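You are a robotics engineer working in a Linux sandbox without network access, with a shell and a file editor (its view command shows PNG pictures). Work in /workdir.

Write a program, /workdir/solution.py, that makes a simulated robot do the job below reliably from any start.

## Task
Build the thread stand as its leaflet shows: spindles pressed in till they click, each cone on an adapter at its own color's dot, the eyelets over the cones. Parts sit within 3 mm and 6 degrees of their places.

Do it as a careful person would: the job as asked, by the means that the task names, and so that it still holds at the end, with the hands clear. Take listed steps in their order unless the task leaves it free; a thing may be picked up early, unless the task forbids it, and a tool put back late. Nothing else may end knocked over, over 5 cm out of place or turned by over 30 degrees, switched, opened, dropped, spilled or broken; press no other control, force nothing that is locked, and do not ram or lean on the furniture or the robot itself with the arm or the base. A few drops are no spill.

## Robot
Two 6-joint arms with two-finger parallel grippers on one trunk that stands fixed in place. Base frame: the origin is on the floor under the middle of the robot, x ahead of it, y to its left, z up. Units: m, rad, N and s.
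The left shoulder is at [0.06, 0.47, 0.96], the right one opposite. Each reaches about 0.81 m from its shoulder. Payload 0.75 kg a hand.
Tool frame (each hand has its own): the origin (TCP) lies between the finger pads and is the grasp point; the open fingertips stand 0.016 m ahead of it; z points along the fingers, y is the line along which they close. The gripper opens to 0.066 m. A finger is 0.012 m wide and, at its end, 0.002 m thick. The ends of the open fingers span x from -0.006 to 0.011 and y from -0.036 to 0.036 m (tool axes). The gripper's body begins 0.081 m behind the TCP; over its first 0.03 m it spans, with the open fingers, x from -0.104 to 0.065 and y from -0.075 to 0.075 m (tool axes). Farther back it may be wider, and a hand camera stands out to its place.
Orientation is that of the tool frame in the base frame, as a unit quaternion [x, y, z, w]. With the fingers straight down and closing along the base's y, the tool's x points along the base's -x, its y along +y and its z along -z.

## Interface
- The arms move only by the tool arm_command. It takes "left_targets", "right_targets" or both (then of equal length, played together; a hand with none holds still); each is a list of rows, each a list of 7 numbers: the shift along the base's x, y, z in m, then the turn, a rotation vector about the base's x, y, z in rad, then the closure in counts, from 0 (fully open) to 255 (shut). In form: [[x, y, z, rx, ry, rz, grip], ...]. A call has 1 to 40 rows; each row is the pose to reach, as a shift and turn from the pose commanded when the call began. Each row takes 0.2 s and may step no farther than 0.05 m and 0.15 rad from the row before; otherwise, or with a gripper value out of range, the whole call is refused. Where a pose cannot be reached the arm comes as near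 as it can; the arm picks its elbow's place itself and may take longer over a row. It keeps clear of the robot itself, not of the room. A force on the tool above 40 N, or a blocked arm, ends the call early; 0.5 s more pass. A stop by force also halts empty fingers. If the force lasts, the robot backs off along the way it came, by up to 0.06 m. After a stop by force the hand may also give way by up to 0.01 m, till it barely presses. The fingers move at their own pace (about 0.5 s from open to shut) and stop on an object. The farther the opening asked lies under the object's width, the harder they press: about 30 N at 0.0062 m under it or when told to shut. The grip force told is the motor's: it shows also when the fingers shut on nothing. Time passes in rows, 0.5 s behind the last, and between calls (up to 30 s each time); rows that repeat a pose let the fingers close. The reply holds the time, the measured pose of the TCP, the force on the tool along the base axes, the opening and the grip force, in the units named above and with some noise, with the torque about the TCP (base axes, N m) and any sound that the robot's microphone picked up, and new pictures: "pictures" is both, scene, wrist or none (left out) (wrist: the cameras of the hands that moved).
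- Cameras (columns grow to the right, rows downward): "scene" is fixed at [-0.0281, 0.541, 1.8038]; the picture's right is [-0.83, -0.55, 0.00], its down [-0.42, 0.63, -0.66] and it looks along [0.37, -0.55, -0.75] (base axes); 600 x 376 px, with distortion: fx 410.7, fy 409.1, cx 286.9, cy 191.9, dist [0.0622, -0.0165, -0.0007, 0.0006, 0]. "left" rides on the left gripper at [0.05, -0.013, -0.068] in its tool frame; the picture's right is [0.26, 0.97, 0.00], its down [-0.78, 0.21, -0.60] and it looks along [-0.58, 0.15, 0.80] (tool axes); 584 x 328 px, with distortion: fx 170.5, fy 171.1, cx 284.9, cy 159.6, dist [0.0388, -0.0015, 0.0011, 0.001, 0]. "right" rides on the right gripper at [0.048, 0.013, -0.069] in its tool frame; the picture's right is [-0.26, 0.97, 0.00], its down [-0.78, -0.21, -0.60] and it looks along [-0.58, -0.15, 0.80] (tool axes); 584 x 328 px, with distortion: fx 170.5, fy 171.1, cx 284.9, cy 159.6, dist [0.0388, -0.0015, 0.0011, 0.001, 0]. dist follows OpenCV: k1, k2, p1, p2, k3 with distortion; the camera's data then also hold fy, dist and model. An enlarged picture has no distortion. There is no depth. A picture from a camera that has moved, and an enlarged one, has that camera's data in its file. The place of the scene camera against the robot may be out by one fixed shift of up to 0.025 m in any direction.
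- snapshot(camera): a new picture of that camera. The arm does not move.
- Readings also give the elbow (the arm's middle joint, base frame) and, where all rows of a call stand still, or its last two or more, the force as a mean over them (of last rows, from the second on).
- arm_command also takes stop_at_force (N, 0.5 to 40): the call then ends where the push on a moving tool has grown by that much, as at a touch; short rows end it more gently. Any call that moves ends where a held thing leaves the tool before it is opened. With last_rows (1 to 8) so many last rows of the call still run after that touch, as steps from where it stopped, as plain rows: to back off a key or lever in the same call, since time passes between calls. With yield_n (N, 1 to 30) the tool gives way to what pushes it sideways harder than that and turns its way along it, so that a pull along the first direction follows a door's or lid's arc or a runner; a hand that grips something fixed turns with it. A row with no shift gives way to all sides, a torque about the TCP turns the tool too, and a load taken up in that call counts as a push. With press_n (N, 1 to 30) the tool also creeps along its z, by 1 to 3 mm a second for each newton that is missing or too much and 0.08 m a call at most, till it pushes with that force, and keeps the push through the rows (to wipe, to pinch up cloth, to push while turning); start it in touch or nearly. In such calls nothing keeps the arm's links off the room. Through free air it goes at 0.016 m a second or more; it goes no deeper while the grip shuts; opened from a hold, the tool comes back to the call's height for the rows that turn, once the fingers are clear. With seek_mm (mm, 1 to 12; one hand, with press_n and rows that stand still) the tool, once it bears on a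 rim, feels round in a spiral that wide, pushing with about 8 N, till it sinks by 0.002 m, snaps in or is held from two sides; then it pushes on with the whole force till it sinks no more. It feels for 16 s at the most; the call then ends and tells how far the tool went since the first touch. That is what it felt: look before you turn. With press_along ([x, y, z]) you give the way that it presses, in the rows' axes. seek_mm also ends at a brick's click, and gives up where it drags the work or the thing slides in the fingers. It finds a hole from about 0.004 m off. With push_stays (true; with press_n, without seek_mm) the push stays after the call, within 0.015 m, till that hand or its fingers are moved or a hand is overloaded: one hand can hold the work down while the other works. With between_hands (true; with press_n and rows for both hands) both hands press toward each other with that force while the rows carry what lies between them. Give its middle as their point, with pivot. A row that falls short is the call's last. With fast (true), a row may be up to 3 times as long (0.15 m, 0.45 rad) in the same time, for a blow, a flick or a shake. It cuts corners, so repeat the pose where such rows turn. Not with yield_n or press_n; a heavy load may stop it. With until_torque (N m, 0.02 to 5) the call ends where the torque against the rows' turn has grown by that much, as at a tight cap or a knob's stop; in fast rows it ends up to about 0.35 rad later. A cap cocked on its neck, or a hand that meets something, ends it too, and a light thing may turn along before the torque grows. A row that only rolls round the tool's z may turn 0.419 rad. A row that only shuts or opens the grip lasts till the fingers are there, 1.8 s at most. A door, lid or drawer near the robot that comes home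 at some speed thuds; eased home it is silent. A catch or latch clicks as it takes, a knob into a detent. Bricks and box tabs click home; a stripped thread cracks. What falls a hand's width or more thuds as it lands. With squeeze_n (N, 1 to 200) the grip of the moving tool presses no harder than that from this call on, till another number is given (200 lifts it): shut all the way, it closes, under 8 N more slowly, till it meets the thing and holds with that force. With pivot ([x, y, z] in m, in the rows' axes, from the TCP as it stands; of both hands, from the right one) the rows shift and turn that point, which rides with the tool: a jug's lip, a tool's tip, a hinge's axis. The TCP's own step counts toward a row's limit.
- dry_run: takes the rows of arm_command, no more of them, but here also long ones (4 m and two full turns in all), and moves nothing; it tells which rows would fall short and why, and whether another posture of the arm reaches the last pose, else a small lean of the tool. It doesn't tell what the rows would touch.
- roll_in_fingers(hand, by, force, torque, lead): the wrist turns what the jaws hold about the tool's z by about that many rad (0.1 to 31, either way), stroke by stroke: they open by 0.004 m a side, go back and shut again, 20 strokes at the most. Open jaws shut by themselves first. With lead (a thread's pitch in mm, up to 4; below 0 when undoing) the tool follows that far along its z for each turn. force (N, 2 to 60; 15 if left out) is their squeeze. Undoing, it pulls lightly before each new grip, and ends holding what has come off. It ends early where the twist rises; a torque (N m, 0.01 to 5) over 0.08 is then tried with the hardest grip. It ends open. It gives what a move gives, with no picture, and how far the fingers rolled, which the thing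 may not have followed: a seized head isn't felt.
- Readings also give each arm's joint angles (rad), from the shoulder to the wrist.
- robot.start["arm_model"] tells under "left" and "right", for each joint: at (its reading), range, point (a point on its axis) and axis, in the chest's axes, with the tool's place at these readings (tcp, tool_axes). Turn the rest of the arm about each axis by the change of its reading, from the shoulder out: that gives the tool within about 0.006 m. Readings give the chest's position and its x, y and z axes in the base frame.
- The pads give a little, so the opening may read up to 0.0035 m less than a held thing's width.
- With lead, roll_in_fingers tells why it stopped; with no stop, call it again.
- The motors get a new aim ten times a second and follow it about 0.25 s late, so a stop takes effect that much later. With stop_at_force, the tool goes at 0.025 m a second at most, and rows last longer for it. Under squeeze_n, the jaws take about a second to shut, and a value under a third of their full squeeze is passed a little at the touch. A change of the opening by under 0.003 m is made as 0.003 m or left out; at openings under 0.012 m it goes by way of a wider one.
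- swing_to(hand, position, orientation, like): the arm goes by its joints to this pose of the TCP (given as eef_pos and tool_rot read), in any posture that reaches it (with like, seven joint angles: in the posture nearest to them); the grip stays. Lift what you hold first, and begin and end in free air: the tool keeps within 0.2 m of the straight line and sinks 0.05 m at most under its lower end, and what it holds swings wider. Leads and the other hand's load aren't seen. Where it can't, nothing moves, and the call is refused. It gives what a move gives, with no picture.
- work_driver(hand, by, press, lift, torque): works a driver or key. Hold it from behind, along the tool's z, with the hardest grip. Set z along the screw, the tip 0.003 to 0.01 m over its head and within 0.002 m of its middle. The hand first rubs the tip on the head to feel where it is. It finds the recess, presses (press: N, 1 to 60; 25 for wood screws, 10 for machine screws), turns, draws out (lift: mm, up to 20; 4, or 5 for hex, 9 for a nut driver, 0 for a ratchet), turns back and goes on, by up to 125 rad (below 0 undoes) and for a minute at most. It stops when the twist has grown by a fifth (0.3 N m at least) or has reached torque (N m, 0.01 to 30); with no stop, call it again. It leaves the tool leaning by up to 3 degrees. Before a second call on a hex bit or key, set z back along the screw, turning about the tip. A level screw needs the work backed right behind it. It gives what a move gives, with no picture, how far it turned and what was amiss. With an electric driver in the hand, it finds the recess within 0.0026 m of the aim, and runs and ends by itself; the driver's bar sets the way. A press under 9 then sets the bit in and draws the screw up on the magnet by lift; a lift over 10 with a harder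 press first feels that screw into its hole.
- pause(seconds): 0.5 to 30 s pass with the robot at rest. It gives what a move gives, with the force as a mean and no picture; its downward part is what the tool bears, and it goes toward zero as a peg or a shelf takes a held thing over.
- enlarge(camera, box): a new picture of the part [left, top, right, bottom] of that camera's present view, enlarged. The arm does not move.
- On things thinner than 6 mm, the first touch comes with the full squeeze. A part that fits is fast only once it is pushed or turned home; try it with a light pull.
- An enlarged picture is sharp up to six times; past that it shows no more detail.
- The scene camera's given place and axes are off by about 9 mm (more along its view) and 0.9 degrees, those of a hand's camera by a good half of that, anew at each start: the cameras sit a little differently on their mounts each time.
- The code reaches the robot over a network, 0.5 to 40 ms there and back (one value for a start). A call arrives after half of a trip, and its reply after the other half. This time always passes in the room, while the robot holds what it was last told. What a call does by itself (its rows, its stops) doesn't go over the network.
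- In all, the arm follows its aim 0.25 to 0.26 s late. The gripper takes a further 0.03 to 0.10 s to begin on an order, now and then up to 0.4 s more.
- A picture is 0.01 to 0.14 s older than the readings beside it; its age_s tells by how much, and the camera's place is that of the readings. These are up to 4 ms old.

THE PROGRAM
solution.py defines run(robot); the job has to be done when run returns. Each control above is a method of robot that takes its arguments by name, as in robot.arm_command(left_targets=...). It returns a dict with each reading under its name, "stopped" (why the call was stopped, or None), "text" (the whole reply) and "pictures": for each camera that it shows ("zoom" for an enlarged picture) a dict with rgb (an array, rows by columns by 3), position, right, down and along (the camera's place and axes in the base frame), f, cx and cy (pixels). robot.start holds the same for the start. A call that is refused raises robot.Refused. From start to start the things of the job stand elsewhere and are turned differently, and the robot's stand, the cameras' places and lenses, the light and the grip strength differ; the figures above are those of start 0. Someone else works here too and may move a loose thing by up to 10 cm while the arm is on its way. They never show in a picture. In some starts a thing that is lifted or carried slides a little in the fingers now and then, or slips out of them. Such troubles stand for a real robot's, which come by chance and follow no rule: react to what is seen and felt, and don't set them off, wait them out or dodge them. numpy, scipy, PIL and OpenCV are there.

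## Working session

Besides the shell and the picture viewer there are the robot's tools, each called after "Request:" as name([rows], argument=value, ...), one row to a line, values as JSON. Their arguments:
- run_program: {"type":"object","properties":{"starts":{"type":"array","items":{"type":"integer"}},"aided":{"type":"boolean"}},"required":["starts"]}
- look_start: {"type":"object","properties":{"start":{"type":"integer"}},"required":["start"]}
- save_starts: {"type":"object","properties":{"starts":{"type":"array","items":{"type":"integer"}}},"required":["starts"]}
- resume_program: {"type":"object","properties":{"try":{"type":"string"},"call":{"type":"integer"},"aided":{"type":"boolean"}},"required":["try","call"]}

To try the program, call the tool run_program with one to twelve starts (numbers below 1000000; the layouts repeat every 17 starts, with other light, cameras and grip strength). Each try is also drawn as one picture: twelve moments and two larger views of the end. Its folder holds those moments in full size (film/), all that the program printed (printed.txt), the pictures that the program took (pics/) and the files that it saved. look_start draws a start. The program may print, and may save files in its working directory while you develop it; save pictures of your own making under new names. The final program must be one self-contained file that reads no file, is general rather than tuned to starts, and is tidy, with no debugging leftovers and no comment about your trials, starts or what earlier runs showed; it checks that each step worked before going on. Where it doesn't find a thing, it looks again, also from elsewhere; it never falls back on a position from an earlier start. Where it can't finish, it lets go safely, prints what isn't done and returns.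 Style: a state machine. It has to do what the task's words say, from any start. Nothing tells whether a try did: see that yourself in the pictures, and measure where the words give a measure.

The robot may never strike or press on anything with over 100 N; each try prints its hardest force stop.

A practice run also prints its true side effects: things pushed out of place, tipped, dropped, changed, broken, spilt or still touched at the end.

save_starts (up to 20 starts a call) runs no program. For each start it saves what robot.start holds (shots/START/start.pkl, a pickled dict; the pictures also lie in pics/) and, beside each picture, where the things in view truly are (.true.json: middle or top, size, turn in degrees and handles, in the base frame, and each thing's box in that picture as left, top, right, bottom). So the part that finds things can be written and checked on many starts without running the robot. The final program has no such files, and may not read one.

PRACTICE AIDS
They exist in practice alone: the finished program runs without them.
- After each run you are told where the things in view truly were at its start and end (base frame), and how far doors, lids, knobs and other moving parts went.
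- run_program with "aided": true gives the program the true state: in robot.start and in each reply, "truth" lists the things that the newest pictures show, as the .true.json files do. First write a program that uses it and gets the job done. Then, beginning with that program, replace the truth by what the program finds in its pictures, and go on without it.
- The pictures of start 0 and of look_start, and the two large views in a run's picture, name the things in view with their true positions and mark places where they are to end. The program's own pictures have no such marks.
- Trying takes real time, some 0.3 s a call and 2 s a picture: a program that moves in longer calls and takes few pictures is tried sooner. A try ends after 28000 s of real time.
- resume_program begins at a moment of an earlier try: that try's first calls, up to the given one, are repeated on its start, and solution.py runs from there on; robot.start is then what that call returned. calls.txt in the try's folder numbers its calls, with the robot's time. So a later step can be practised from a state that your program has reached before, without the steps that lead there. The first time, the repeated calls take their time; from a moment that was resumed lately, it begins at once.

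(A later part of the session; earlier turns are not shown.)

```bash
cd /workdir; diff -ru bak/dev_047 dev -x '*.pyc' -x __pycache__ | grep -v '^Only in' | head -400
```

```text
diff -ru -x '*.pyc' -x __pycache__ bak/dev_047/belief.py dev/belief.py
--- bak/dev_047/belief.py	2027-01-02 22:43:21.929639020 +0000
+++ dev/belief.py	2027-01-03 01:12:20.253128733 +0000
@@ -3,6 +3,8 @@
 
 # ---------------------------------------------------------------- what is where, and how surely
 
+OVERVIEW_DOUBT = spread(14 * MM, 0.8 * DEG)
+
 
 class Belief:
     """One Kalman filter over the arms' joint offsets, the cameras' mounts and the poses of all things."""
@@ -81,7 +83,7 @@
             self.told_mount = inv(arm.reading) @ self.view.pose
             super().__init__(belief, self.told_mount, spread(5 * MM, 0.6 * DEG), arm)
         else:
-            super().__init__(belief, self.view.pose, spread(14 * MM, 0.8 * DEG))
+            super().__init__(belief, self.view.pose, OVERVIEW_DOUBT)
 
     def pixels(self, points):
         self.view.pose = self.pose
diff -ru -x '*.pyc' -x __pycache__ bak/dev_047/bench.py dev/bench.py
--- bak/dev_047/bench.py	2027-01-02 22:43:21.929656290 +0000
+++ dev/bench.py	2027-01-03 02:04:50.289306683 +0000
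@@ -82,14 +82,23 @@
 
     def find_table(self):
         """Where the table's edges and the wall at its right end are, by what is now known of the fixed camera."""
-        self.overview.view.pose = self.overview.pose
-        x, y, _ = self.overview.view.on_level(self.table_pixels, TABLE).T
+        view = self.overview.view
+        view.pose = self.overview.pose
+        x, y, _ = view.on_level(self.table_pixels, TABLE).T
         near = (x > 0.15) & (x < 1.0) & (y > -0.95) & (y < 0.4)
         if near.sum() > 200:
-            self.front = np.percentile(x[near], 0.7)
+            # The top's front face is of the same wood, so the nearest of these pixels show its lower edge.
+            lower = view.on_level(self.table_pixels[near], TABLE - TABLE_THICKNESS)
+            self.front = np.percentile(lower[:, 0], 0.7) - 0.013
             self.back = self.front + TABLE_DEPTH
             self.wall = np.percentile(y[near & (x < 0.65)], 0.3)
 
+    def overview_doubt(self):
+        """How far along the table the fixed camera may misplace a thing; it is much for a low and distant view."""
+        point = np.array([self.front + 0.15, -0.2, TABLE])
+        ray = point - self.overview.pose[:3, 3]
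+        return self.overview.level_doubt(point)[2, 2] ** 0.5 * np.linalg.norm(ray[:2]) / -ray[2]
+
     def in_view(self, camera, picture, thing):
         """The share of a thing that the picture should show, unless it is too small there to tell."""
         shape, T = thing.solid
@@ -123,15 +132,18 @@
         picture.pose = camera.pose
         return found
 
-    def review(self, camera, picture, things):
-        """Measure those that the picture should show, and count a miss for a loose one that is plainly not there."""
+    def measure_all(self, camera, picture, things):
+        """Measure those that the picture should show; gives the ones that are plainly not there."""
         shown = {thing: self.in_view(camera, picture, thing) for thing in things}
         due = sorted((thing for thing in things if shown[thing] > 0.35),
                      key=lambda thing: -thing.quality * thing.kind.shape.ball[1])
         before, outcomes = self.belief.saved(), []
-        # The first one measured sets the view for the others; where many of them then fail, another goes first.
+        # The first one measured sets the view for the others; where many of them then fail, another goes first,
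+        # and what has been learnt of the fixed camera is doubted again.
         for first in range(3):
             self.belief.restore(before)
+            if first and camera is self.overview:
+                camera.loosen(OVERVIEW_DOUBT)
             failed = [thing for thing in due[first:] + due[:first] if not self.measure(camera, picture, thing)]
             outcomes.append((sum(thing.quality for thing in failed), first, failed, self.belief.saved()))
             if len(due) < first + 3 or sum(thing.quality > SURE for thing in failed) < 2:
@@ -139,10 +151,18 @@
         _, _, failed, after = min(outcomes)
         self.belief.restore(after)
         picture.pose = camera.pose
-        for thing in failed:
-            if shown[thing] > 0.7 and not thing.parent:
+        return [thing for thing in failed if shown[thing] > 0.7]
+
+    def review(self, camera, picture, things):
+        for thing in self.measure_all(camera, picture, things):
+            if not thing.parent:
                 self.miss(thing)
 
+    def anchor_overview(self):
+        """Set the fixed camera, and with it the table's edges, right by what the hands have seen."""
+        self.measure_all(self.overview, self.panorama(), [thing for thing in self.things if thing.quality > SURE])
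+        self.find_table()
+
     def miss(self, thing):
         thing.quality, thing.misses = 0.0, thing.misses + 1
         if thing.misses > 3 and thing.kind.name != "base":
@@ -232,7 +252,7 @@
         for k in 1 + np.argsort(-stats[1:, cv2.CC_STAT_AREA])[:12]:
             x, y, _ = picture.on_level(middles[k], TABLE + kind.shape.ball[0][2])[0]
             whole = picture.silhouette(kind.shape, shift(x, y) @ kind.rests[0]).sum()
-            if stats[k, cv2.CC_STAT_AREA] > max(0.12 * whole, 25):
+            if stats[k, cv2.CC_STAT_AREA] > max(kind.least_patch * whole, 25):
                 return labels == k
         return None
 
diff -ru -x '*.pyc' -x __pycache__ bak/dev_047/job.py dev/job.py
--- bak/dev_047/job.py	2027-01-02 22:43:21.931623092 +0000
+++ dev/job.py	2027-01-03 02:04:50.289709943 +0000
@@ -103,8 +103,12 @@
             if bench.one("base") and not self.steps:
                 colours = bench.dot_colours(camera, picture)
                 self.steps = leaflet_steps(colours) if colours else []
+        if not self.step:
+            bench.anchor_overview()
         if not (bench.one("base") and self.steps):
             raise Setback("the base and its dots are not to be seen")
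+        if not (self.step or bench.complete() or self.setbacks > 1):
+            raise Setback("not everything has been found yet")
         return self.onward()
 
     def next_step(self):
@@ -502,7 +506,9 @@
         bench = self.bench
         for arm in bench.arms:
             self.park(arm)
-        yield bench.overview, bench.panorama()
+        panorama = bench.panorama()
+        if bench.overview_doubt() < 0.07:
+            yield bench.overview, panorama
         stray = rot(EZ * 2.4 * self.setbacks) @ EX * 0.06 * bool(self.setbacks)
         for arm in bench.arms:
             arm.open_to(OPEN)
diff -ru -x '*.pyc' -x __pycache__ bak/dev_047/kinds.py dev/kinds.py
--- bak/dev_047/kinds.py	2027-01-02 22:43:21.931863462 +0000
+++ dev/kinds.py	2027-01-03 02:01:13.200987089 +0000
@@ -18,6 +18,7 @@
     tilts: tuple = (0,)
     leanings: tuple = ()
     symmetry: int = 24
+    least_patch: float = 0.12
     least_share: float = 0.45
     least_cover: float = 0.45
     most_spill: float = 0.25
@@ -104,7 +105,8 @@
 KINDS = {kind.name: kind for kind in (
     Kind("base", BASE, "beige", symmetry=1, most_spill=0.35),
     Kind("rack", RACK, "wood", symmetry=2, least_share=0.3),
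-    Kind("leaflet", LEAFLET, "white", symmetry=1, least_share=0.3, most_spill=1, most_yaw=0.5, roughness=4 * MM),
+    Kind("leaflet", LEAFLET, "white", symmetry=1, least_patch=0.03, least_share=0.3, most_spill=1, most_yaw=0.5,
+         roughness=4 * MM),
     Kind("vase", VASE, "mint", least_share=0.3, roughness=4 * MM),
     Kind("dish", DISH, "white", least_share=0.35, roughness=2 * MM),
     *(Kind(colour + " cone", CONE, colour, tilts=(0, 96), least_share=0.4) for colour in COLOURS),
diff -ru -x '*.pyc' -x __pycache__ bak/dev_047/plan.py dev/plan.py
--- bak/dev_047/plan.py	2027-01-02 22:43:21.932381392 +0000
+++ dev/plan.py	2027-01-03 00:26:15.366418523 +0000
@@ -336,7 +336,8 @@
         ends = shape.vertices[np.r_[shape.vertices.argmin(0), shape.vertices.argmax(0)]]
         ends = ends @ places[:, :3, :3].transpose(0, 2, 1) + places[:, None, :3, 3]
         rooms = np.min([other.distance(apply(inv(T), ends)) for other, T in self.space.solids], axis=(0, 2))
-        free = (rooms > GAP) & (ends[..., 0].min(1) > bench.front + 0.03)
+        rooms = np.minimum(rooms, 0.4 * (ends[..., 0].min(1) - bench.front))
+        free = rooms > GAP
         return spots[free], places[free], np.minimum(rooms[free], AMPLE_GAP)
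 
     def releases(self, arm, held):
diff -ru -x '*.pyc' -x __pycache__ bak/dev_047/rp.py dev/rp.py
--- bak/dev_047/rp.py	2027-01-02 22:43:21.932810733 +0000
+++ dev/rp.py	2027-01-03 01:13:18.939772309 +0000
@@ -9,7 +9,7 @@
         pics=sorted((f for f in glob.glob(d+'/pics/*.png') if '/000_' not in f),key=lambda f:int(f.split('/')[-1].split('_')[0]))
         s.pics=dict(zip([k for k,v in s.calls.items() if v!='arm_command'],pics))
         s.moves={m[0]:m for m in pickle.load(open(d+'/moves.pkl','rb'))[0]}
-        s.lines={int(m[1]):(float(m[2])*1e-3,m[3]) for l in open(d+'/log.txt') if (m:=re.match(r'#(\d+) \w \d+ rows.* w(\S+) (.*)',l))}
+        s.lines={int(m[1]):(float(m[2])*1e-3,m[3]) for l in open(d+'/log.txt') if (m:=re.match(r'#(\d+) \w \d+ rows.*?\] w([-\d.]+) (.*)',l))}
     def data(s,n):
         f=s.pics[n]; return dict(json.load(open(f[:-4]+'.json')),rgb=cv2.imread(f)[...,::-1])
     def arm_command(s,**k):
diff -ru -x '*.pyc' -x __pycache__ bak/dev_047/shapes.py dev/shapes.py
--- bak/dev_047/shapes.py	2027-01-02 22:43:21.932974613 +0000
+++ dev/shapes.py	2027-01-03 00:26:15.364882382 +0000
@@ -137,7 +137,7 @@
         return points[shown], tangents[shown], weights[shown]
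 
 
-TABLE, TABLE_DEPTH = 0.909, 0.505
+TABLE, TABLE_DEPTH, TABLE_THICKNESS = 0.909, 0.505, 0.034
 PLATE_TOP = 0.018
 HOLES = [np.array([-0.0139, y, PLATE_TOP]) for y in (0.099, 0.033, -0.033, -0.099)]
 DOTS = [np.array([-0.0427, hole[1], 0.0185]) for hole in HOLES]
```

```bash
cd /workdir/dev; cat job.py
```

```text
from plan import *
from enum import Enum, auto

# ---------------------------------------------------------------- the job

MOST_SETBACKS = 9
MOST_PECKS = 8
SHOVES = (0.0, 5 * MM, 10 * MM)
SEAT_TOLERANCE = np.array([2.5 * MM, 5 * DEG])
LOOKOUTS = {"left": (0.25, 0.05), "right": (-0.48, -0.3, -0.14)}
REST_POSTURES = {"left": [tucked(0.9), tucked(1.5), np.array([1.5, 0.3, 1.2, 0.0, 1.9, 0.0])],
                 "right": [tucked(0.0), tucked(0.3), tucked(0.6)]}


class State(Enum):
    CALIBRATE = auto()
    SURVEY = auto()
    NEXT_STEP = auto()
    PICK = auto()
    MAKE_ROOM = auto()
    HAND_OVER = auto()
    LINE_UP = auto()
    PRESS_HOME = auto()
    CHECK_SEAT = auto()
    RECOVER = auto()
    SET_DOWN = auto()
    FINISH = auto()
    END = auto()


class Setback(Exception):
    """A move did not do what it was meant to."""


@dataclass(eq=False)
class Step:
    """One part to fit, and onto which earlier step's part (else the base)."""
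    name: str
    host: "Step"
    seat: np.ndarray  # its pose on the host
    lead: float  # how far it slides on
    funnel: float  # how far off its line it is still guided on
    play: float  # how much it can tilt once it is home
    pushes: tuple  # the forces to try, in turn
    skirt: float = 0.0  # how far it comes down over its host before it is guided
    part: Thing = None
    presses: int = 0

    @property
    def clicks(self):
        return self.name == "spindle"

    @property
    def true_seat(self):
        """Its pose on the base, with nothing askew."""
        return self.host.true_seat @ self.seat if self.host else self.seat

    def place(self, base):
        """Where its part is to end."""
        host = self.host
        return (base.pose if not host else host.part.pose if host.part else host.place(base)) @ self.seat


def leaflet_steps(colours):
    flange, shank = shift(z=FLANGE), SPINDLE_TOP - FLANGE
    spindles = [Step("spindle", None, shift(*hole), PEG, 1.2 * MM, 0.2 * DEG, (10, 15, 20, 24, 28, 31))
                for hole in HOLES]
    adapters = [Step("adapter", spindle, flange, shank, 2.3 * MM, DEG, (4, 8, 12)) for spindle in spindles]
    cones = [Step(colour + " cone", spindle, flange, ADAPTER_TOP, 2.9 * MM, DEG, (4, 8), shank - ADAPTER_TOP)
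             for colour, spindle in zip(colours, spindles)]
    mast = Step("mast", None, shift(*SOCKET_FLOOR), SOCKET_DEPTH, 1.9 * MM, 0.7 * DEG, (6, 12, 18, 24))
    bar = Step("bar", mast, shift(z=MAST_SHOULDER), MAST_TOP - MAST_SHOULDER, 1.5 * MM, DEG, (5, 10, 16, 22))
    return spindles + adapters + cones + [mast, bar]


class Builder:
    """The state machine; each state is the method of that name, and returns the next state."""

    def __init__(self, robot):
        self.bench, self.state, self.setbacks = Bench(robot), State.CALIBRATE, 0
        self.steps, self.step, self.part, self.twist = [], None, None, np.eye(4)

    def advance(self):
        try:
            self.state = getattr(self, self.state.name.lower())()
        except Exception as setback:  # A refused call or a failed computation is a setback like any other.
            print(f"{self.state.name.lower()}: {setback}")
            self.setbacks += 1
            self.state = State.RECOVER if self.setbacks < MOST_SETBACKS + 4 else State.END

    # ---- states

    def calibrate(self):
        for arm in self.bench.arms:
            self.bench.calibrate_hand(arm)
            arm.travel([arm.posture, self.rest_posture(arm)])
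        return State.SURVEY

    def survey(self):
        bench = self.bench
        for camera, picture in self.views():
            bench.study(camera, picture)
            if bench.one("base") and not self.steps:
                colours = bench.dot_colours(camera, picture)
                self.steps = leaflet_steps(colours) if colours else []
        if not self.step:
            bench.anchor_overview()
        if not (bench.one("base") and self.steps):
            raise Setback("the base and its dots are not to be seen")
        if not (self.step or bench.complete() or self.setbacks > 1):
            raise Setback("not everything has been found yet")
        return self.onward()

    def next_step(self):
        self.step, self.part, self.setbacks = self.due, None, 0
        for arm in self.bench.arms:
            arm.clicked = False
        return State.PICK if self.step else State.FINISH

    def pick(self):
        self.part = next(filter(self.stands_in_hole, self.bench.loose(self.step.name)), None)
        if self.part:
            self.leave_on_seat()
            return self.onward()
        choice = self.best_pick()
        if not choice:
            return State.MAKE_ROOM
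        self.part, arm, grip = choice
        self.park(self.bench.other(arm))
        self.take_hold(arm, grip)
        self.glide(arm, shift(z=LIFT) @ arm.pose)
        self.bench.give = 0.0
        self.check_hold(arm)
        return self.onward()

    def make_room(self):
        """Turn to a tall part of a later step that stands in the way, to lay it aside; else shove a low thing."""
        bench, wanted = self.bench, self.bench.loose(self.due.name)
        hindrances = [(step, thing) for step in self.steps if step.name != self.due.name
                      for thing in bench.loose(step.name) if thing.middle[2] > TABLE + 0.03
                      and any(np.linalg.norm(thing.middle - part.middle) < 0.2 for part in wanted)]
        for give in SHOVES if self.step is self.due else ():
            bench.give = give
            if give and self.best_pick():
                return State.PICK
            for step, thing in hindrances:
                if self.best_pick(thing):
                    self.step = step
                    return State.PICK
        self.step, bench.give = self.due, 0.0
        raise Setback(f"no {self.step.name} is within sight and reach")

    def hand_over(self):
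        giver, taker = self.holder, self.bench.other(self.holder)
        option = self.plan(self.part).passing(giver, giver.grip)
        if not option.choice:
            return State.SET_DOWN
        meeting, grip = option.choice
        self.park(taker)
        self.go(giver, meeting @ giver.grip.pose)
        self.check_hold(giver)
        self.take_hold(taker, grip)
        self.let_go(giver)
        self.park(giver)
        self.check_hold(taker)
        return self.onward()

    def line_up(self):
        """Bring the part over its seat, and dab it down from just above until it goes on."""
        bench, arm, step = self.bench, self.holder, self.step
        self.twist = inv(self.target) @ self.plan(self.part).seating(arm.grip).choice
        self.go(arm, self.tool_over_seat(step.lead + step.skirt + HOVER))
        self.check_hold(arm)
        bench.review(arm.camera, arm.camera.take(), bench.all("base"))
        if not bench.one("base"):
            raise Setback("the base is not where it was")
        self.sight(bench.overview)
        self.sight(arm.camera)
        if step.skirt:
            self.glide(arm, self.tool_over_seat(step.lead + step.skirt + HOVER / 2))
            self.glide(arm, self.tool_over_seat(step.lead + HOVER), free=False)
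        arm.clicked = False
        for peck in range(MOST_PECKS):
            aside = (rot(EZ * 2.4 * peck) @ EX)[:2] * 0.3 * step.funnel * peck ** 0.75
            self.poise(arm, aside)
            if self.dab(arm, aside):
                return State.PRESS_HOME
        raise Setback(f"the {step.name} does not go on")

    def press_home(self):
        """Slide the part on and push it home, harder and harder unless it slides in the fingers."""
        arm, step, give = self.fitter, self.step, 3 * MM
        if not arm.load:
            low_grip = step.clicks and self.plan(self.part).pressing().choice
            self.take_hold(arm, low_grip or arm.grip)
            self.check_hold(arm)
            if not self.is_on:
                self.glide(arm, shift(z=HOVER) @ arm.pose)
                return State.LINE_UP
            give = 12 * MM if low_grip else give
        lowest = arm.pose[2, 3] - max(self.height, 0) - give
        for _ in range(6):
            if arm.clicked or self.height < MM or not self.sink(arm, min(self.height, HOVER)):
                break
        for force in () if arm.clicked else step.pushes:
            posture = joints_for(arm.side, self.tool_over_seat(self.height))
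            if not arm.push(posture, self.target[:3, 3], -EZ * force) or arm.clicked or arm.pose[2, 3] < lowest:
                break
            if self.look(arm) and (self.height < 1.7 * MM and not step.clicks or self.off_line() > 4 * MM):
                break
        was_on = self.is_on
        arm.relax()
        step.presses += 1
        if not (was_on or arm.clicked or self.is_on):
            raise Setback(f"the {step.name} does not go on")
        if step.name == "bar":
            self.straighten(arm)
        self.leave_on_seat()
        self.let_go(arm)
        return State.CHECK_SEAT

    def check_seat(self):
        part, step = self.part, self.step
        part.quality = 0.0
        for camera in self.inspections():
            self.sight(camera)
            if part.quality and self.height_doubt < 0.8 * MM and self.is_home:
                break
        if not part.quality or self.height < -2 * SEAT_TOLERANCE[0]:
            part.put(step.seat @ self.twist, spread(MM, DEG), self.host)
            self.bench.miss(part)
            raise Setback(f"the {step.name} is not to be seen on its seat")
        if not self.is_home:
            raise Setback(f"the {step.name} is not home")
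        part.put(step.seat, spread((0.3 * MM, 0.3 * MM, 0.2 * MM), step.play), self.host)
        step.part = part
        return State.NEXT_STEP

    def recover(self):
        bench = self.bench
        if self.holder and self.holder.width < EMPTY:
            self.holder.load = None
            if bench.one("base") and self.off_line() < 8 * MM:
                self.leave_on_seat()
                self.come_clear(self.fitter)
                return State.CHECK_SEAT
            self.give_up_for_lost()
        for arm in sorted(bench.arms, key=lambda arm: arm is self.holder):
            self.come_clear(arm)
        if self.setbacks >= MOST_SETBACKS:
            return State.SET_DOWN if self.holder else State.FINISH
        if self.holder:
            bench.study(bench.overview, bench.panorama())
            fit_to_go_on = self.setbacks % 2 and bench.one("base") and self.sight_load(self.holder)
            return self.onward() if fit_to_go_on else State.SET_DOWN
        return State.SURVEY if self.setbacks > 1 or not self.step or bench.mislaid() else self.onward()

    def set_down(self):
        """Lay the part on the table, to be picked up afresh."""
        arm, part = self.holder, self.part
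        self.park(self.bench.other(arm))
        place = self.plan(part).laying(arm, arm.grip, self.bench.loose(self.due.name)).choice
        if place is None:
            raise Setback(f"there is no room to lay the {part.kind.name} down")
        self.go(arm, shift(z=LIFT) @ place @ inv(part.local))
        if arm.width < EMPTY:
            raise Setback(f"the {part.kind.name} has slipped out of the hand")
        self.sight_load(arm)
        self.glide(arm, shift(z=-MM) @ place @ inv(part.local), 0.006, free=False)
        part.put(place, part.kind.doubt(place, 5 * MM))
        self.let_go(arm)
        self.bench.study(arm.camera, arm.camera.take())
        self.step, self.part, self.setbacks = self.due, None, self.setbacks + 1
        return State.PICK if self.setbacks < MOST_SETBACKS else State.FINISH

    def finish(self):
        for arm in self.bench.arms:
            self.park(arm)
        return State.END

    # ---- where the part is, and where it is to go

    @property
    def holder(self):
        return next((arm for arm in self.bench.arms if arm.load), None)

    @property
    def due(self):
        return next((step for step in self.steps if not step.part), None)

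    @property
    def host(self):
        return self.step.host.part if self.step.host else self.bench.one("base")

    @property
    def target(self):
        return self.step.place(self.bench.one("base"))

    @property
    def fitter(self):
        return nearest_arm(self.bench, self.target)

    @property
    def height(self):
        return (inv(self.target) @ self.part.pose)[2, 3]

    @property
    def height_doubt(self):
        return self.bench.belief.relation(self.part, self.host)[1][2, 2] ** 0.5

    @property
    def is_on(self):
        """Whether the part has slid on too far to be merely standing on the rim."""
        depth = self.step.lead - self.height
        return depth > min(self.step.lead / 4.5, 6 * MM) and self.off_line() < 3.6 * MM + 0.11 * depth

    @property
    def is_home(self):
        """Whether the part sits in its place; a click that isn't heard is only trusted after further presses."""
        miss = gap(self.part.local, self.step.seat @ self.twist)
        miss[2] = max(miss[2], -miss[2] / 2)
        caught = not self.step.clicks or self.fitter.clicked or self.step.presses > 1 and self.height < 0.6 * MM
        plumb = self.step.name != "bar" or self.step.presses > 2 or self.lean > -1.5 * MM
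        return caught and plumb and (np.linalg.norm(miss.reshape(2, 3), axis=1) < SEAT_TOLERANCE).all()

    @property
    def lean(self):
        """How far the part is behind its true place on the base."""
        return (inv(self.bench.one("base").pose @ self.step.true_seat) @ self.part.pose)[0, 3]

    def off_line(self, aside=(0, 0)):
        """How far sideways the end that goes on first is off its line."""
        tip = EZ * -PEG if self.step.clicks else np.zeros(3)
        return np.linalg.norm(apply(inv(self.target) @ self.part.pose, tip)[:2] - aside)

    def stands_in_hole(self, part):
        """Whether a loose part is a spindle that stands about upright in this step's hole; it may be locked there."""
        T = inv(self.target) @ part.pose
        return self.step.clicks and np.linalg.norm(T[:3, 3]) < PEG and T[2, 2] > np.cos(10 * DEG)

    def tool_over_seat(self, height, aside=(0, 0)):
        return self.target @ shift(*aside, height) @ self.twist @ inv(self.part.local)

    def plan(self, part, *but):
        return Plan(self.bench, part, self.target, self.step.lead + self.step.skirt, *but)

    def best_pick(self, *but):
        """The part, arm and grip to go on with; a part that lies on the base may cover a seat, and goes first."""
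        loose, base, option = self.bench.loose(self.step.name), self.bench.one("base"), NO_OPTION
        dropped = [part for part in loose if between(*base.solid, *part.solid, 4 * MM) < 4 * MM]
        for parts in (dropped, [part for part in loose if part not in dropped]):
            for part in () if option.choice else parts:
                option = self.plan(part, *but).picking(option, aside=self.step is not self.due)
        return option.choice

    def onward(self):
        """The state that takes the job on from where the part is now."""
        if not self.step:
            return State.NEXT_STEP
        if self.part and self.part.parent and self.part.misses and not self.holder:
            self.give_up_for_lost()
        if not (self.part and self.part.parent):
            return State.PICK
        if not self.holder:
            return State.CHECK_SEAT if self.is_home else State.PRESS_HOME
        if self.step is not self.due:
            return State.SET_DOWN
        if self.holder is not self.fitter:
            return State.HAND_OVER
        return State.SET_DOWN if self.plan(self.part).seating(self.holder.grip).choice is None else State.LINE_UP

    def leave_on_seat(self):
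        """Once it is let go, the part stays as high as it is or slides down."""
        half = np.clip(self.height, 0, self.step.lead) / 2
        unsure = half + min(2 * self.height_doubt, 2 * MM) + (2 if self.step.clicks else 0.6) * MM
        doubt = spread((0.4 * MM, 0.4 * MM, unsure), 2 * DEG)
        self.part.put(self.step.seat @ self.twist @ shift(z=half), doubt, self.host)
        self.allow_for_touch()

    def allow_for_touch(self):
        """A touch may have shifted the base, and tilted the host within its play."""
        self.bench.one("base").loosen(spread((0.4 * MM, 0.4 * MM, 0), (0, 0, 0.2 * DEG)))
        if self.step.host:
            self.host.loosen(spread(0, self.step.host.play))

    def give_up_for_lost(self):
        self.bench.things = [thing for thing in self.bench.things if thing is not self.part]
        self.part = None

    # ---- moves

    def go(self, arm, goal):
        """Travel to a tool pose or a posture, round whatever is in the way."""
        goal = joints_for(arm.side, goal) if goal.ndim == 2 else goal
        way = route(self.bench, arm, goal) if np.isfinite(strain(goal)) else None
        if way is None:
            raise Setback(f"there is no free way for the {arm.side} hand")
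        if not arm.travel(way):
            raise Setback(f"the {arm.side} hand was stopped on its way")

    def glide(self, arm, goal, step=0.012, free=True):
        if not arm.glide(goal, step, free):
            raise Setback(f"the {arm.side} hand was stopped")

    def poise(self, arm, aside):
        """Bring the part to just over its seat, or a little aside of that, stroke by stroke."""
        held_up = 0
        for leeway in np.array([0.4, 0.5, 0.55, 0.65, 0.8, 1.0]) * self.step.funnel:
            goal = self.tool_over_seat(self.step.lead + 3 * MM, aside)
            arrived = np.linalg.norm(gap(goal, arm.pose)[:3]) < 2 * HOVER and arm.come_down(goal)
            held_up = held_up + 1 if arm.pose[2, 3] - goal[2, 3] > 4 * MM else 0
            if not arrived or held_up > 2:
                raise Setback(f"the {self.step.name} cannot be brought over its seat")
            if not self.look(arm):
                raise Setback(f"the {self.step.name} is not in the hand as it was")
            if self.off_line(aside) < leeway:
                return

    def dab(self, arm, aside):
        """Lower the part until it goes on, or is held up and slides off its line; tells whether it is on."""
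        step = self.step
        for depth in np.array([5, 6, 6, 6]) * MM:
            went_down = self.sink(arm, depth)
            self.allow_for_touch()
            if arm.clicked or self.look(arm) and self.is_on:
                return True
            if not went_down and min(self.off_line(), self.off_line(aside)) > step.funnel + 0.3 * MM:
                return False
        return step.clicks and self.height < step.lead - MM

    def straighten(self, arm):
        """The mast has play in its socket and, under the bar, stays tipped forward if left so; draw it upright."""
        for back in np.array([1, 2.2, 3.4]) * MM:
            upright = self.bench.one("base").pose @ self.step.true_seat @ shift(x=back, z=-MM)
            self.glide(arm, upright @ inv(self.part.local), free=False)
            self.allow_for_touch()
            self.sight(self.bench.overview)
            if self.lean > -0.5 * MM:
                return

    def sink(self, arm, depth):
        """Aim the hand that much lower; tells whether it went, or was held up."""
        level = arm.pose[2, 3]
        if not arm.sink(depth):
            raise Setback(f"the {arm.side} hand was stopped")
        return level - arm.pose[2, 3] > 0.45 * depth

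    def rest_posture(self, arm):
        """The posture at rest that hides least of the table from the fixed camera."""
        table = np.array([(x, y, TABLE) for x in np.arange(0.3, 0.7, 0.04) for y in np.arange(-0.68, 0.42, 0.04)])
        eye = self.bench.overview.pose[:3, 3]
        return min(REST_POSTURES[arm.side], key=lambda q: hidden_by(arm.body(q), eye, table, 0.005).sum() // 4)

    def park(self, arm):
        rest = self.rest_posture(arm)
        if sweep(arm.posture, rest) > 0.05:
            self.go(arm, rest)

    def come_clear(self, arm):
        """Lift the load off whatever it is close to, or draw the empty hand back from it."""
        if not arm.load and arm.closure == SHUT and arm.width > EMPTY:
            arm.open_to(arm.width + 0.012)
        for _ in range(4):
            goal = shift(z=0.025) @ arm.pose if arm.load else arm.pose @ shift(z=-0.025)
            crowded = space_for(self.bench, arm).crowding(laden(arm, arm.posture), ON_THE_WAY) > 0.5
            if crowded and np.isfinite(strain(joints_for(arm.side, goal))):
                arm.glide(goal, free=False)

    def take_hold(self, arm, grip):
        bench, part, camera = self.bench, self.part, arm.camera
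        self.go(arm, part.pose @ grip.pose @ shift(z=-STAND_OFF))
        arm.open_to(grip.opening)
        picture = camera.take()
        landmarks = [thing for thing in bench.things if thing is not part and thing.kind.roughness < MM]
        bench.review(camera, picture, landmarks)
        nudges = [self.holder.slip_doubt(4) if self.holder else spread(2 * MM, 8 * DEG) if part.parent
                  else part.kind.doubt(part.pose, 5 * MM) + spread(0, DEG)]
        self.find_again(camera, picture, nudges)
        space, stages = space_for(bench, arm, part), backing(arm.side, part.pose @ grip.pose, grip.opening)
        if any(space.crowding(parts, AT_WORK * (0, 1)) >= 1 for parts in stages):
            raise Setback(f"there is no room to grip the {part.kind.name}")
        self.glide(arm, part.pose @ grip.pose @ shift(z=-0.024))
        self.find_again(camera, camera.take(part.corners), nudges)
        for _ in range(3):
            self.glide(arm, part.pose @ grip.pose, 0.006)
            if np.linalg.norm(gap(arm.pose, part.pose @ grip.pose)[:3]) < 2 * MM:
                break
        held = inv(arm.pose) @ part.pose
        arm.open_to(0)
        if not max(grip.width - 4.5 * MM, EMPTY) < arm.width < grip.width + 2 * MM:
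            raise Setback(f"the fingers closed to {arm.width / MM:.1f} mm")
        held[:3, 3] -= EY * apply(held @ grip.pose, (PAD_MIDDLE, 0, 0.006))[1]
        part.put(held, spread(0, 0), arm)
        arm.load, arm.grip = part, grip
        part.loosen(arm.slip_doubt())

    def let_go(self, arm):
        arm.load = None
        arm.open_to(arm.grip.opening)
        self.glide(arm, arm.pose @ shift(z=-STAND_OFF))

    # ---- looks

    def views(self):
        """Pictures of the whole table from the fixed camera, then of its parts from the hands; elsewhere each time."""
        bench = self.bench
        for arm in bench.arms:
            self.park(arm)
        panorama = bench.panorama()
        if bench.overview_doubt() < 0.07:
            yield bench.overview, panorama
        stray = rot(EZ * 2.4 * self.setbacks) @ EX * 0.06 * bool(self.setbacks)
        for arm in bench.arms:
            arm.open_to(OPEN)
            for y in LOOKOUTS[arm.side]:
                point = np.array([bench.front + 0.11, y, TABLE]) + stray
                if self.look_from_above(arm, point):
                    yield arm.camera, arm.camera.take(box_corners(point - (0.11, 0.17, 0), point + (0.17, 0.17, 0)))
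                    if not bench.complete():
                        yield arm.camera, arm.camera.take()
            self.park(arm)

    def inspections(self):
        """The cameras to look at the seat with, each as soon as it is in place."""
        arm = self.fitter
        yield arm.camera
        yield self.bench.overview
        if self.look_from_above(arm, self.part.middle):
            yield arm.camera
        self.park(arm)
        yield self.bench.overview

    def look_from_above(self, arm, point):
        posture = lookout(space_for(self.bench, arm), arm, point)
        if posture is not None:
            self.go(arm, posture)
        return posture is not None

    def find_again(self, camera, picture, doubts):
        """Measure the part that is about to be gripped, and look for whatever has gone from its place."""
        bench, part = self.bench, self.part
        found = bench.track(camera, picture, part, doubts)
        if not (found or self.holder):
            bench.miss(part)
        bench.look_for(camera, picture, bench.mislaid())
        if not found:
            raise Setback(f"the {part.kind.name} is not where it was")

    def sight_load(self, arm):
        """Measure how the load sits between the fingers, unless they hide it; tells whether all is well."""
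        part, camera, slips = arm.load, arm.camera, [arm.slip_doubt(times) for times in (2, 4, 8)]
        downhill = unit(-arm.pose[2, :3] * (1, 0, 1))
        slides = [np.r_[downhill * length * MM, 0, 0, 0] for length in (7, 14, 21, 29)]
        for points in (np.r_[part.corners, part.corners - EZ * 0.012], None):
            picture = camera.take(points)
            hidden = self.bench.in_view(camera, picture, part) < 0.1
            if self.bench.track(camera, picture, part, slips, slides):
                arm.grip = arm.grip._replace(pose=inv(part.local))
                return True
        return hidden

    def check_hold(self, arm):
        if arm.width < EMPTY or not self.sight_load(arm):
            raise Setback(f"the {self.part.kind.name} is not in the hand as it was")

    def look(self, arm):
        """Sight the seat from the hand, and from the fixed camera too if that leaves the part's height in doubt."""
        seen = self.sight(arm.camera)
        if seen and self.height_doubt > 0.9 * MM:
            self.sight(self.bench.overview)
        return seen

    def sight(self, camera):
        """Measure the part and what it goes on in one picture; tells whether the part was seen."""
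        bench, mouth = self.bench, apply(self.target, EZ * self.step.lead)
        picture = camera.take(np.r_[self.part.corners, box_corners(mouth - (0.04, 0.05, 0), mouth + (0.04, 0.05, 0))])
        for thing in dict.fromkeys((bench.one("base"), self.host)):
            if bench.in_view(camera, picture, thing) > 0.1:
                bench.measure(camera, picture, thing)
        slip = self.holder.slip_doubt(2) if self.holder else spread(MM, 1.5 * DEG)
        slips = [slip] if camera.arm or not self.part.kind.round else []
        return bench.in_view(camera, picture, self.part) > 0.1 and bench.track(camera, picture, self.part, slips)


def run(robot):
    builder = Builder(robot)
    while builder.state is not State.END:
        builder.advance()
    undone = [step.name for step in builder.steps if not step.part] if builder.steps else ["everything"]
    print("not fitted: " + ", ".join(undone) if undone else "the thread stand is built")
```

```bash
cd /workdir/dev; cat bench.py
```

```text
from arm import *
from kinds import *
from itertools import permutations

# ---------------------------------------------------------------- keeping track of the table

SURE = 0.55
# The table's far left corner is for the chest of drawers: it is neither searched nor entered.
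CORNER = Shape(grain=40.0).box(300, 500, 0, 250), shift(0.79, 0.63, TABLE)
SUPPORTS = {"base": PLATE_TOP, "rack": RACK_TOP}
HANDLED = (SPINDLE, ADAPTER, CONE, MAST, BAR)
RACKED = {"mast": [RACK_SLOT], "spindle": RACK_HOLES}
# How a spindle stands whose peg has caught in a hole: leaning till the rim of its flange bears.
ASKEW = [flat(0, 0, 0, yaw) @ pose(rot(EY * lean)) @ shift(z=FLANGE_RADIUS * np.tan(lean))
         for lean in np.array([7, 15, 24]) * DEG for yaw in np.arange(0, 360, 20) * DEG]


class Bench:
    """The robot's arms and cameras, and all that they have found on the table."""

    def __init__(self, robot):
        self.belief, self.things = Belief(), []
        self.arms = [Arm(self.belief, robot, side) for side in ("left", "right")]
        self.overview = Camera(self.belief, robot, "scene")
        self.table_pixels, self.front, self.back, self.wall = None, 0.2, 0.9, -0.8
        self.give = 0.0  # how far the fingers may shove a low, light thing

    def other(self, arm):
        return self.arms[arm is self.arms[0]]

    def all(self, name):
        return [thing for thing in self.things if thing.kind.name == name and thing.present]

    def one(self, name):
        return next(iter(self.all(name)), None)

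    def loose(self, name):
        return [thing for thing in self.all(name) if not thing.parent]

    def mislaid(self):
        """The kinds of the things that are no longer where they were, and of the parts that are missing."""
        return [kind for kind in KINDS.values() if any(thing.kind is kind and thing.misses for thing in self.things)
                or kind.shape in HANDLED and len(self.all(kind.name)) < kind.count]

    def complete(self):
        """Whether all that is to be handled, and all that is tall enough to be in the way, has been found."""
        return all(len(self.all(kind.name)) == kind.count for kind in KINDS.values()
                   if kind.shape in HANDLED or kind.shape.bounds[1][2] > 0.1)

    def obstacles(self, *but):
        """The solids to keep clear of, those that may have gone included."""
        return [thing.solid for thing in self.things if thing not in but] + [CORNER]

    def solids(self, *but):
        return [thing.solid for thing in self.things if thing.present and thing not in but] + [CORNER]

    def blockers(self, camera, *but):
        """What may hide things from a camera; of its own arm, only the fingers are in front of it."""
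        parts = [arm.body()[:1 if arm is camera.arm else None] for arm in self.arms]
        return self.solids(*but) + sum(parts, [])

    def calibrate_hand(self, arm):
        """Learn where the hand's camera sits from how it sees the open fingers."""
        tips = Thing(self.belief, Kind("fingers", fingers(arm.width), "black", least_cover=0.2), np.eye(4),
                     spread(0, 0), arm)
        ends = tips.corners[tips.kind.shape.vertices[:, 2] > 0]
        near = np.r_[ends, ends - arm.pose[:3, 2] * 0.025]
        return all([arm.camera.measure(arm.camera.take(points), tips, []) for points in (None, near)])

    def panorama(self):
        """One sharp picture of the whole table from the fixed camera."""
        camera = self.overview
        whole = camera.shoot()
        bare = (cv2.blur(camera.develop(whole).likeness("table"), (3, 3)) > 0.5).astype(np.uint8)
        self.table_pixels = np.argwhere(cv2.morphologyEx(bare, cv2.MORPH_OPEN, np.ones((3, 3))))[:, ::-1]
        self.find_table()
        ends = np.linspace(self.wall, 0.42, 7)
        tiles = [camera.shoot(box_corners((self.front, a, TABLE), (self.front + 0.33, b, TABLE + 0.05)))
                 for a, b in zip(ends, ends[1:])]
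        region = box_corners((self.front - 0.03, self.wall, TABLE), (self.back, 0.42, TABLE + 0.25))
        return camera.develop(mosaic(whole, tiles, region))

    def find_table(self):
        """Where the table's edges and the wall at its right end are, by what is now known of the fixed camera."""
        view = self.overview.view
        view.pose = self.overview.pose
        x, y, _ = view.on_level(self.table_pixels, TABLE).T
        near = (x > 0.15) & (x < 1.0) & (y > -0.95) & (y < 0.4)
        if near.sum() > 200:
            # The top's front face is of the same wood, so the nearest of these pixels show its lower edge.
            lower = view.on_level(self.table_pixels[near], TABLE - TABLE_THICKNESS)
            self.front = np.percentile(lower[:, 0], 0.7) - 0.013
            self.back = self.front + TABLE_DEPTH
            self.wall = np.percentile(y[near & (x < 0.65)], 0.3)

    def overview_doubt(self):
        """How far along the table the fixed camera may misplace a thing; it is much for a low and distant view."""
        point = np.array([self.front + 0.15, -0.2, TABLE])
        ray = point - self.overview.pose[:3, 3]
        return self.overview.level_doubt(point)[2, 2] ** 0.5 * np.linalg.norm(ray[:2]) / -ray[2]

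    def in_view(self, camera, picture, thing):
        """The share of a thing that the picture should show, unless it is too small there to tell."""
        shape, T = thing.solid
        if shape.ball[1] * picture.f[0] < 12 * np.linalg.norm(thing.middle - picture.eye):
            return 0.0
        return len(core_in_view(picture, shape, T, self.blockers(camera, thing))) / len(shape.core)

    def measure(self, camera, picture, thing):
        """Measure a thing; a poor fit doesn't bring back a loose part that was missed, as it may have been moved."""
        found = camera.measure(picture, thing, self.blockers(camera, thing))
        strayed = thing.misses and not thing.parent and thing.kind.shape in HANDLED
        if found and not (strayed and found.share < 0.62):
            thing.quality, thing.misses = max(thing.quality, found.share * found.cover), 0
        return found

    def track(self, camera, picture, thing, doubts, slides=()):
        """Measure a thing, and again allowing for each doubt or slide; such a fit counts if it is clearly better."""
        before, outcomes, still = self.belief.saved(), [], np.zeros(6)
        cases = [(still, 0), *((slide, doubts[0]) for slide in slides), *((still, doubt) for doubt in doubts)]
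        for k, (step, doubt) in enumerate(cases):
            self.belief.restore(before)
            thing.nudge(step)
            thing.loosen(doubt)
            found = self.measure(camera, picture, thing)
            if found:
                outcomes.append((merit(found) * found.share / (1.25 if k else 1), k, found, self.belief.saved()))
            if found and found.share > (0.88 if len(slides) else 0.7):
                break
        _, _, found, after = max(outcomes, default=(0, 0, None, self.belief.saved()))
        self.belief.restore(after)
        picture.pose = camera.pose
        return found

    def measure_all(self, camera, picture, things):
        """Measure those that the picture should show; gives the ones that are plainly not there."""
        shown = {thing: self.in_view(camera, picture, thing) for thing in things}
        due = sorted((thing for thing in things if shown[thing] > 0.35),
                     key=lambda thing: -thing.quality * thing.kind.shape.ball[1])
        before, outcomes = self.belief.saved(), []
        # The first one measured sets the view for the others; where many of them then fail, another goes first,
        # and what has been learnt of the fixed camera is doubted again.
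        for first in range(3):
            self.belief.restore(before)
            if first and camera is self.overview:
                camera.loosen(OVERVIEW_DOUBT)
            failed = [thing for thing in due[first:] + due[:first] if not self.measure(camera, picture, thing)]
            outcomes.append((sum(thing.quality for thing in failed), first, failed, self.belief.saved()))
            if len(due) < first + 3 or sum(thing.quality > SURE for thing in failed) < 2:
                break
        _, _, failed, after = min(outcomes)
        self.belief.restore(after)
        picture.pose = camera.pose
        return [thing for thing in failed if shown[thing] > 0.7]

    def review(self, camera, picture, things):
        for thing in self.measure_all(camera, picture, things):
            if not thing.parent:
                self.miss(thing)

    def anchor_overview(self):
        """Set the fixed camera, and with it the table's edges, right by what the hands have seen."""
        self.measure_all(self.overview, self.panorama(), [thing for thing in self.things if thing.quality > SURE])
        self.find_table()

    def miss(self, thing):
        thing.quality, thing.misses = 0.0, thing.misses + 1
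        if thing.misses > 3 and thing.kind.name != "base":
            self.things.remove(thing)

    def study(self, camera, picture):
        self.review(camera, picture, self.things)
        self.look_for(camera, picture, KINDS.values())

    def look_for(self, camera, picture, kinds):
        """Look in a picture for those things of these kinds that are not known surely."""
        for kind in kinds:
            self.find_table()
            if kind.name in RACKED:
                self.look_in_rack(camera, picture, kind)
            if sum(thing.quality > SURE or bool(thing.parent) for thing in self.all(kind.name)) < kind.count:
                self.look_on_table(camera, picture, kind)

    def enter(self, camera, picture, kind, seen, guess):
        """Add a thing that has just been sighted; where that makes one too many, the least sure one gives way."""
        thing = Thing(self.belief, kind, kind.settled(seen, guess), kind.doubt(guess, 0.04))
        found = camera.measure(picture, thing, self.blockers(camera), seen)
        if found:
            thing.quality = found.share * found.cover
            self.things.append(thing)
            alike = [other for other in self.things if other.kind is kind]
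            if len(alike) > kind.count:
                unsure = [other for other in alike if other.misses or not other.parent]
                self.replace(min(unsure, key=lambda other: other.quality), thing)

    def replace(self, old, new):
        self.things.remove(old)
        for thing in self.things:
            if thing.parent is old:
                thing.parent = new

    def look_in_rack(self, camera, picture, kind):
        for rack in self.all("rack"):
            doubt = spread((2 * MM, 4 * MM, 0), (0.7 * DEG, 0.7 * DEG, 2 * DEG), rack.pose[:3, :3])
            for T in (rack.pose @ twin @ shift(*place) for twin in rack.kind.twins for place in RACKED[kind.name]):
                blockers = self.blockers(camera)
                if self.has_room(picture, kind, T, blockers, rack):
                    found = fit(picture, kind.shape, kind.paint, T, doubt, blockers, 1)
                    if kind.matches(found) and self.has_room(picture, kind, found.pose, blockers, rack):
                        self.enter(camera, picture, kind, found.pose, T)

    def look_on_table(self, camera, picture, kind):
        """Explain the patches of a kind's colour that no known thing accounts for, the largest first."""
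        known, spent = self.accounted_for(camera, picture, kind), ~picture.over(self.front, self.back, self.wall)
        for _ in range(2 * kind.count + 2):
            blob = self.largest_blob(picture, kind, ~(known | spent))
            if blob is None:
                return
            found, guess = self.explain(camera, picture, kind, blob, known)
            if found:
                self.enter(camera, picture, kind, found.pose, guess)
                known |= grown(picture.silhouette(kind.shape, found.pose), 2)
            else:
                spent |= blob

    def dot_colours(self, camera, picture):
        """The colours of the base's dots in the order of its holes, or None unless the picture leaves no doubt."""
        base = self.one("base")
        dots = apply(base.pose, DOTS)
        pixels = picture.project(dots)
        shown = picture.inside(pixels, 3) & ~hidden_by(self.blockers(camera, base), picture.eye, dots)
        likeness = np.array([sample(picture.likeness(colour), pixels) for colour in COLOURS]) * shown
        order = max(permutations(range(4)), key=lambda order: likeness[order, range(4)].sum())
        return [COLOURS[k] for k in order] if (likeness[order, range(4)] > 0.15).sum() >= 3 else None

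    def accounted_for(self, camera, picture, kind):
        """The pixels of known things, but for those on a flat top that look more like a thing of this kind."""
        known = np.zeros((picture.height, picture.width), bool)
        for thing in (thing for thing in self.things if thing.present):
            own = picture.silhouette(*thing.solid)
            if thing.kind.name in SUPPORTS and kind.shape in HANDLED:
                own &= picture.likeness(kind.paint) < np.maximum(picture.likeness(thing.kind.paint), 0.5)
            known |= grown(own, int(thing.kind.roughness * picture.f[0] / np.linalg.norm(thing.middle - picture.eye)))
        for solid in self.blockers(camera, *self.things):
            known |= picture.silhouette(*solid)
        return grown(known, 2)

    def largest_blob(self, picture, kind, free):
        """The largest patch of the kind's colour that could be a good part of such a thing."""
        seeds = ((picture.likeness(kind.paint) > 0.5) & free).astype(np.uint8)
        _, labels, stats, middles = cv2.connectedComponentsWithStats(seeds)
        for k in 1 + np.argsort(-stats[1:, cv2.CC_STAT_AREA])[:12]:
            x, y, _ = picture.on_level(middles[k], TABLE + kind.shape.ball[0][2])[0]
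            whole = picture.silhouette(kind.shape, shift(x, y) @ kind.rests[0]).sum()
            if stats[k, cv2.CC_STAT_AREA] > max(kind.least_patch * whole, 25):
                return labels == k
        return None

    def in_holes(self, picture, kind, blob):
        """The poses of a spindle that is caught in one of the holes near a patch of the picture."""
        holes = [base.pose @ shift(*hole) for base in self.all("base") for hole in HOLES]
        holes += [rack.pose @ twin @ shift(*hole) for rack in self.all("rack") for twin in rack.kind.twins
                  for hole in RACK_HOLES]
        middle = np.argwhere(blob).mean(0)[::-1]
        return [hole @ askew for hole in holes for askew in ASKEW if kind.shape is SPINDLE
                and np.linalg.norm(picture.on_level(middle, hole[2, 3] + 0.02) - hole[:3, 3]) < 0.04]

    def levels(self, picture, kind, blob):
        """The heights of the tops on which a patch of the picture may lie."""
        middle, levels = np.argwhere(blob).mean(0)[::-1], [TABLE]
        for name, top in SUPPORTS.items():
            for support in self.all(name) if kind.shape in HANDLED else []:
                point = picture.on_level(middle, TABLE + top + 0.012) - EZ * 0.014
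                levels += [TABLE + top] if support.kind.shape.distance(apply(inv(support.pose), point)) < 0.01 else []
        return levels

    def explain(self, camera, picture, kind, blob, known):
        """The best fit of a resting thing of this kind to a patch of its colour, if any will do, and its guess."""
        blockers, fits = self.blockers(camera), [(0, 0, None, None)]
        for T in self.guesses(picture, kind, blob, known):
            apart = spill(picture, kind, T, known, 0.5) < kind.most_spill + 0.25
            if apart and self.has_room(picture, kind, T, blockers):
                sideways = 0.002 + 0.06 * kind.shape.ball[1] + 2 * kind.roughness
                doubt = kind.doubt(T, sideways) + camera.level_doubt(T[:3, 3])
                found = fit(picture, kind.shape, kind.paint, T, doubt, blockers, 2)
                beside = spill(picture, kind, found.pose, known, 0.8 * (found.share > 0.67)) / kind.most_spill
                if kind.matches(found) and beside < 1 and self.has_room(picture, kind, found.pose, blockers):
                    usual = np.allclose(T[2], kind.rests[0][2])
                    fits.append((merit(found) * (1 - 0.4 * beside) * (4 + usual), len(fits), found, T))
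        return max(fits)[2:]

    def guesses(self, picture, kind, blob, known):
        """For each top and for the holes, the few resting poses in which the thing accounts for most of its colour."""
        likeness, beyond = picture.likeness(kind.paint), ~picture.over(self.front, self.back, self.wall)
        hope = likeness * np.where(beyond, 1 - 0.7 * likeness.mean(where=beyond) if beyond.any() else 1, 1)
        hope = cv2.GaussianBlur(np.where(known, 0.4, hope).astype(np.float32), (0, 0), 1.5)
        hope[[0, -1]] = hope[:, [0, -1]] = 0.3
        tilts, guesses = kind.tilts + kind.leanings, []
        groups = [([T for tilt in tilts for T in placings(picture, kind, tilt, level, blob, hope)], 3 * len(tilts))
                  for level in self.levels(picture, kind, blob)] + [(self.in_holes(picture, kind, blob), 2)]
        for poses, count in ((np.array(poses), min(count, 8)) for poses, count in groups if poses):
            masks = (picture.silhouette(kind.shape, T) for T in poses)
            gains = [(hope[mask] - 0.4).sum() * (blob[mask].sum() > 0.08 * mask.sum()) for mask in masks]
            gains = gains * (poses[:, 0, 3] > self.front)
            headings = poses[:, :2, 1] * (not kind.round)
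            places = np.c_[poses[:, :2, 3] / kind.shape.ball[1], 2 * poses[:, :3, 2], headings]
            chosen = distinct(np.arange(len(poses)), places, gains, 0.5, count)
            guesses += [poses[k] for k in chosen if gains[k] > max(0.6 * gains.max(), 0)]
        if kind.symmetry == 1 and kind.most_yaw == np.pi:
            middles = [apply(T, kind.shape.core.mean(0)) for T in guesses]
            guesses += [flat(2 * x, 2 * y, 0, np.pi) @ T for T, (x, y, _) in zip(guesses, middles)]
        return guesses

    def has_room(self, picture, kind, T, blockers, *but):
        """Whether most of such a thing would be in plain view, and not inside another one."""
        core = apply(T, kind.shape.core)
        skins = {other.shape: 2 * other.roughness for other in KINDS.values()}
        return (len(core_in_view(picture, kind.shape, T, blockers)) > 0.5 * len(core)
                and all((shape.distance(apply(inv(S), core)) < skins.get(shape, 0) - 0.8 * MM).mean() < 0.2
                        for shape, S in self.solids(*but)))


def placings(picture, kind, tilt, level, blob, hope):
    """Poses at rest with that tilt which put the thing onto the blob, and most of it onto hopeful pixels."""
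    rng, rest = np.random.default_rng(0), shift(z=level - TABLE) @ kind.resting(tilt)
    turns, radius = bool(tilt % 180) or not kind.round, kind.shape.ball[1]
    core, n = apply(rest, kind.shape.core[::2]), 4000 if turns else 400
    rays, yaws = picture.rays(rng.choice(np.argwhere(blob)[:, ::-1], n)), rng.uniform(-1, 1, n) * kind.most_yaw * turns
    pinned = np.einsum("nij,nj->ni", turn(0, 1, yaws), rng.choice(core, n))
    offsets = picture.eye + rays * ((pinned[:, 2] - picture.eye[2]) / rays[:, 2])[:, None] - pinned
    tries = np.c_[offsets[:, :2], yaws]
    for stray in (0.12, 0.05, 0):
        points = core @ turn(0, 1, -tries[:, 2]) + tries[:, None] * (1, 1, 0)
        places = np.c_[tries[:, :2] / radius, np.cos(tries[:, 2]), np.sin(tries[:, 2])]
        best = distinct(tries, places, sample(hope, picture.project(points)).mean(1), 0.2, 16)
        jitter = rng.normal(size=(40, 1, 3)) * (radius, radius, turns) * stray
        tries = np.r_[best, (best + jitter).reshape(-1, 3)]
    return [flat(x, y, 0, yaw) @ rest for x, y, yaw in best]


def spill(picture, kind, T, known, excuse):
    """How much lies round the thing that looks like it; round a part, that share of known things is excused."""
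    own = picture.silhouette(kind.shape, T)
    ring = grown(own, 6) & ~grown(own, 2)
    alike = np.where(known | (kind.shape is not MAST), picture.likeness(kind.paint), picture.likeness(kind.sheen))
    return (alike[ring] * (1 - excuse * known[ring] * (kind.shape in HANDLED))).sum() / max(ring.sum(), 1)
```

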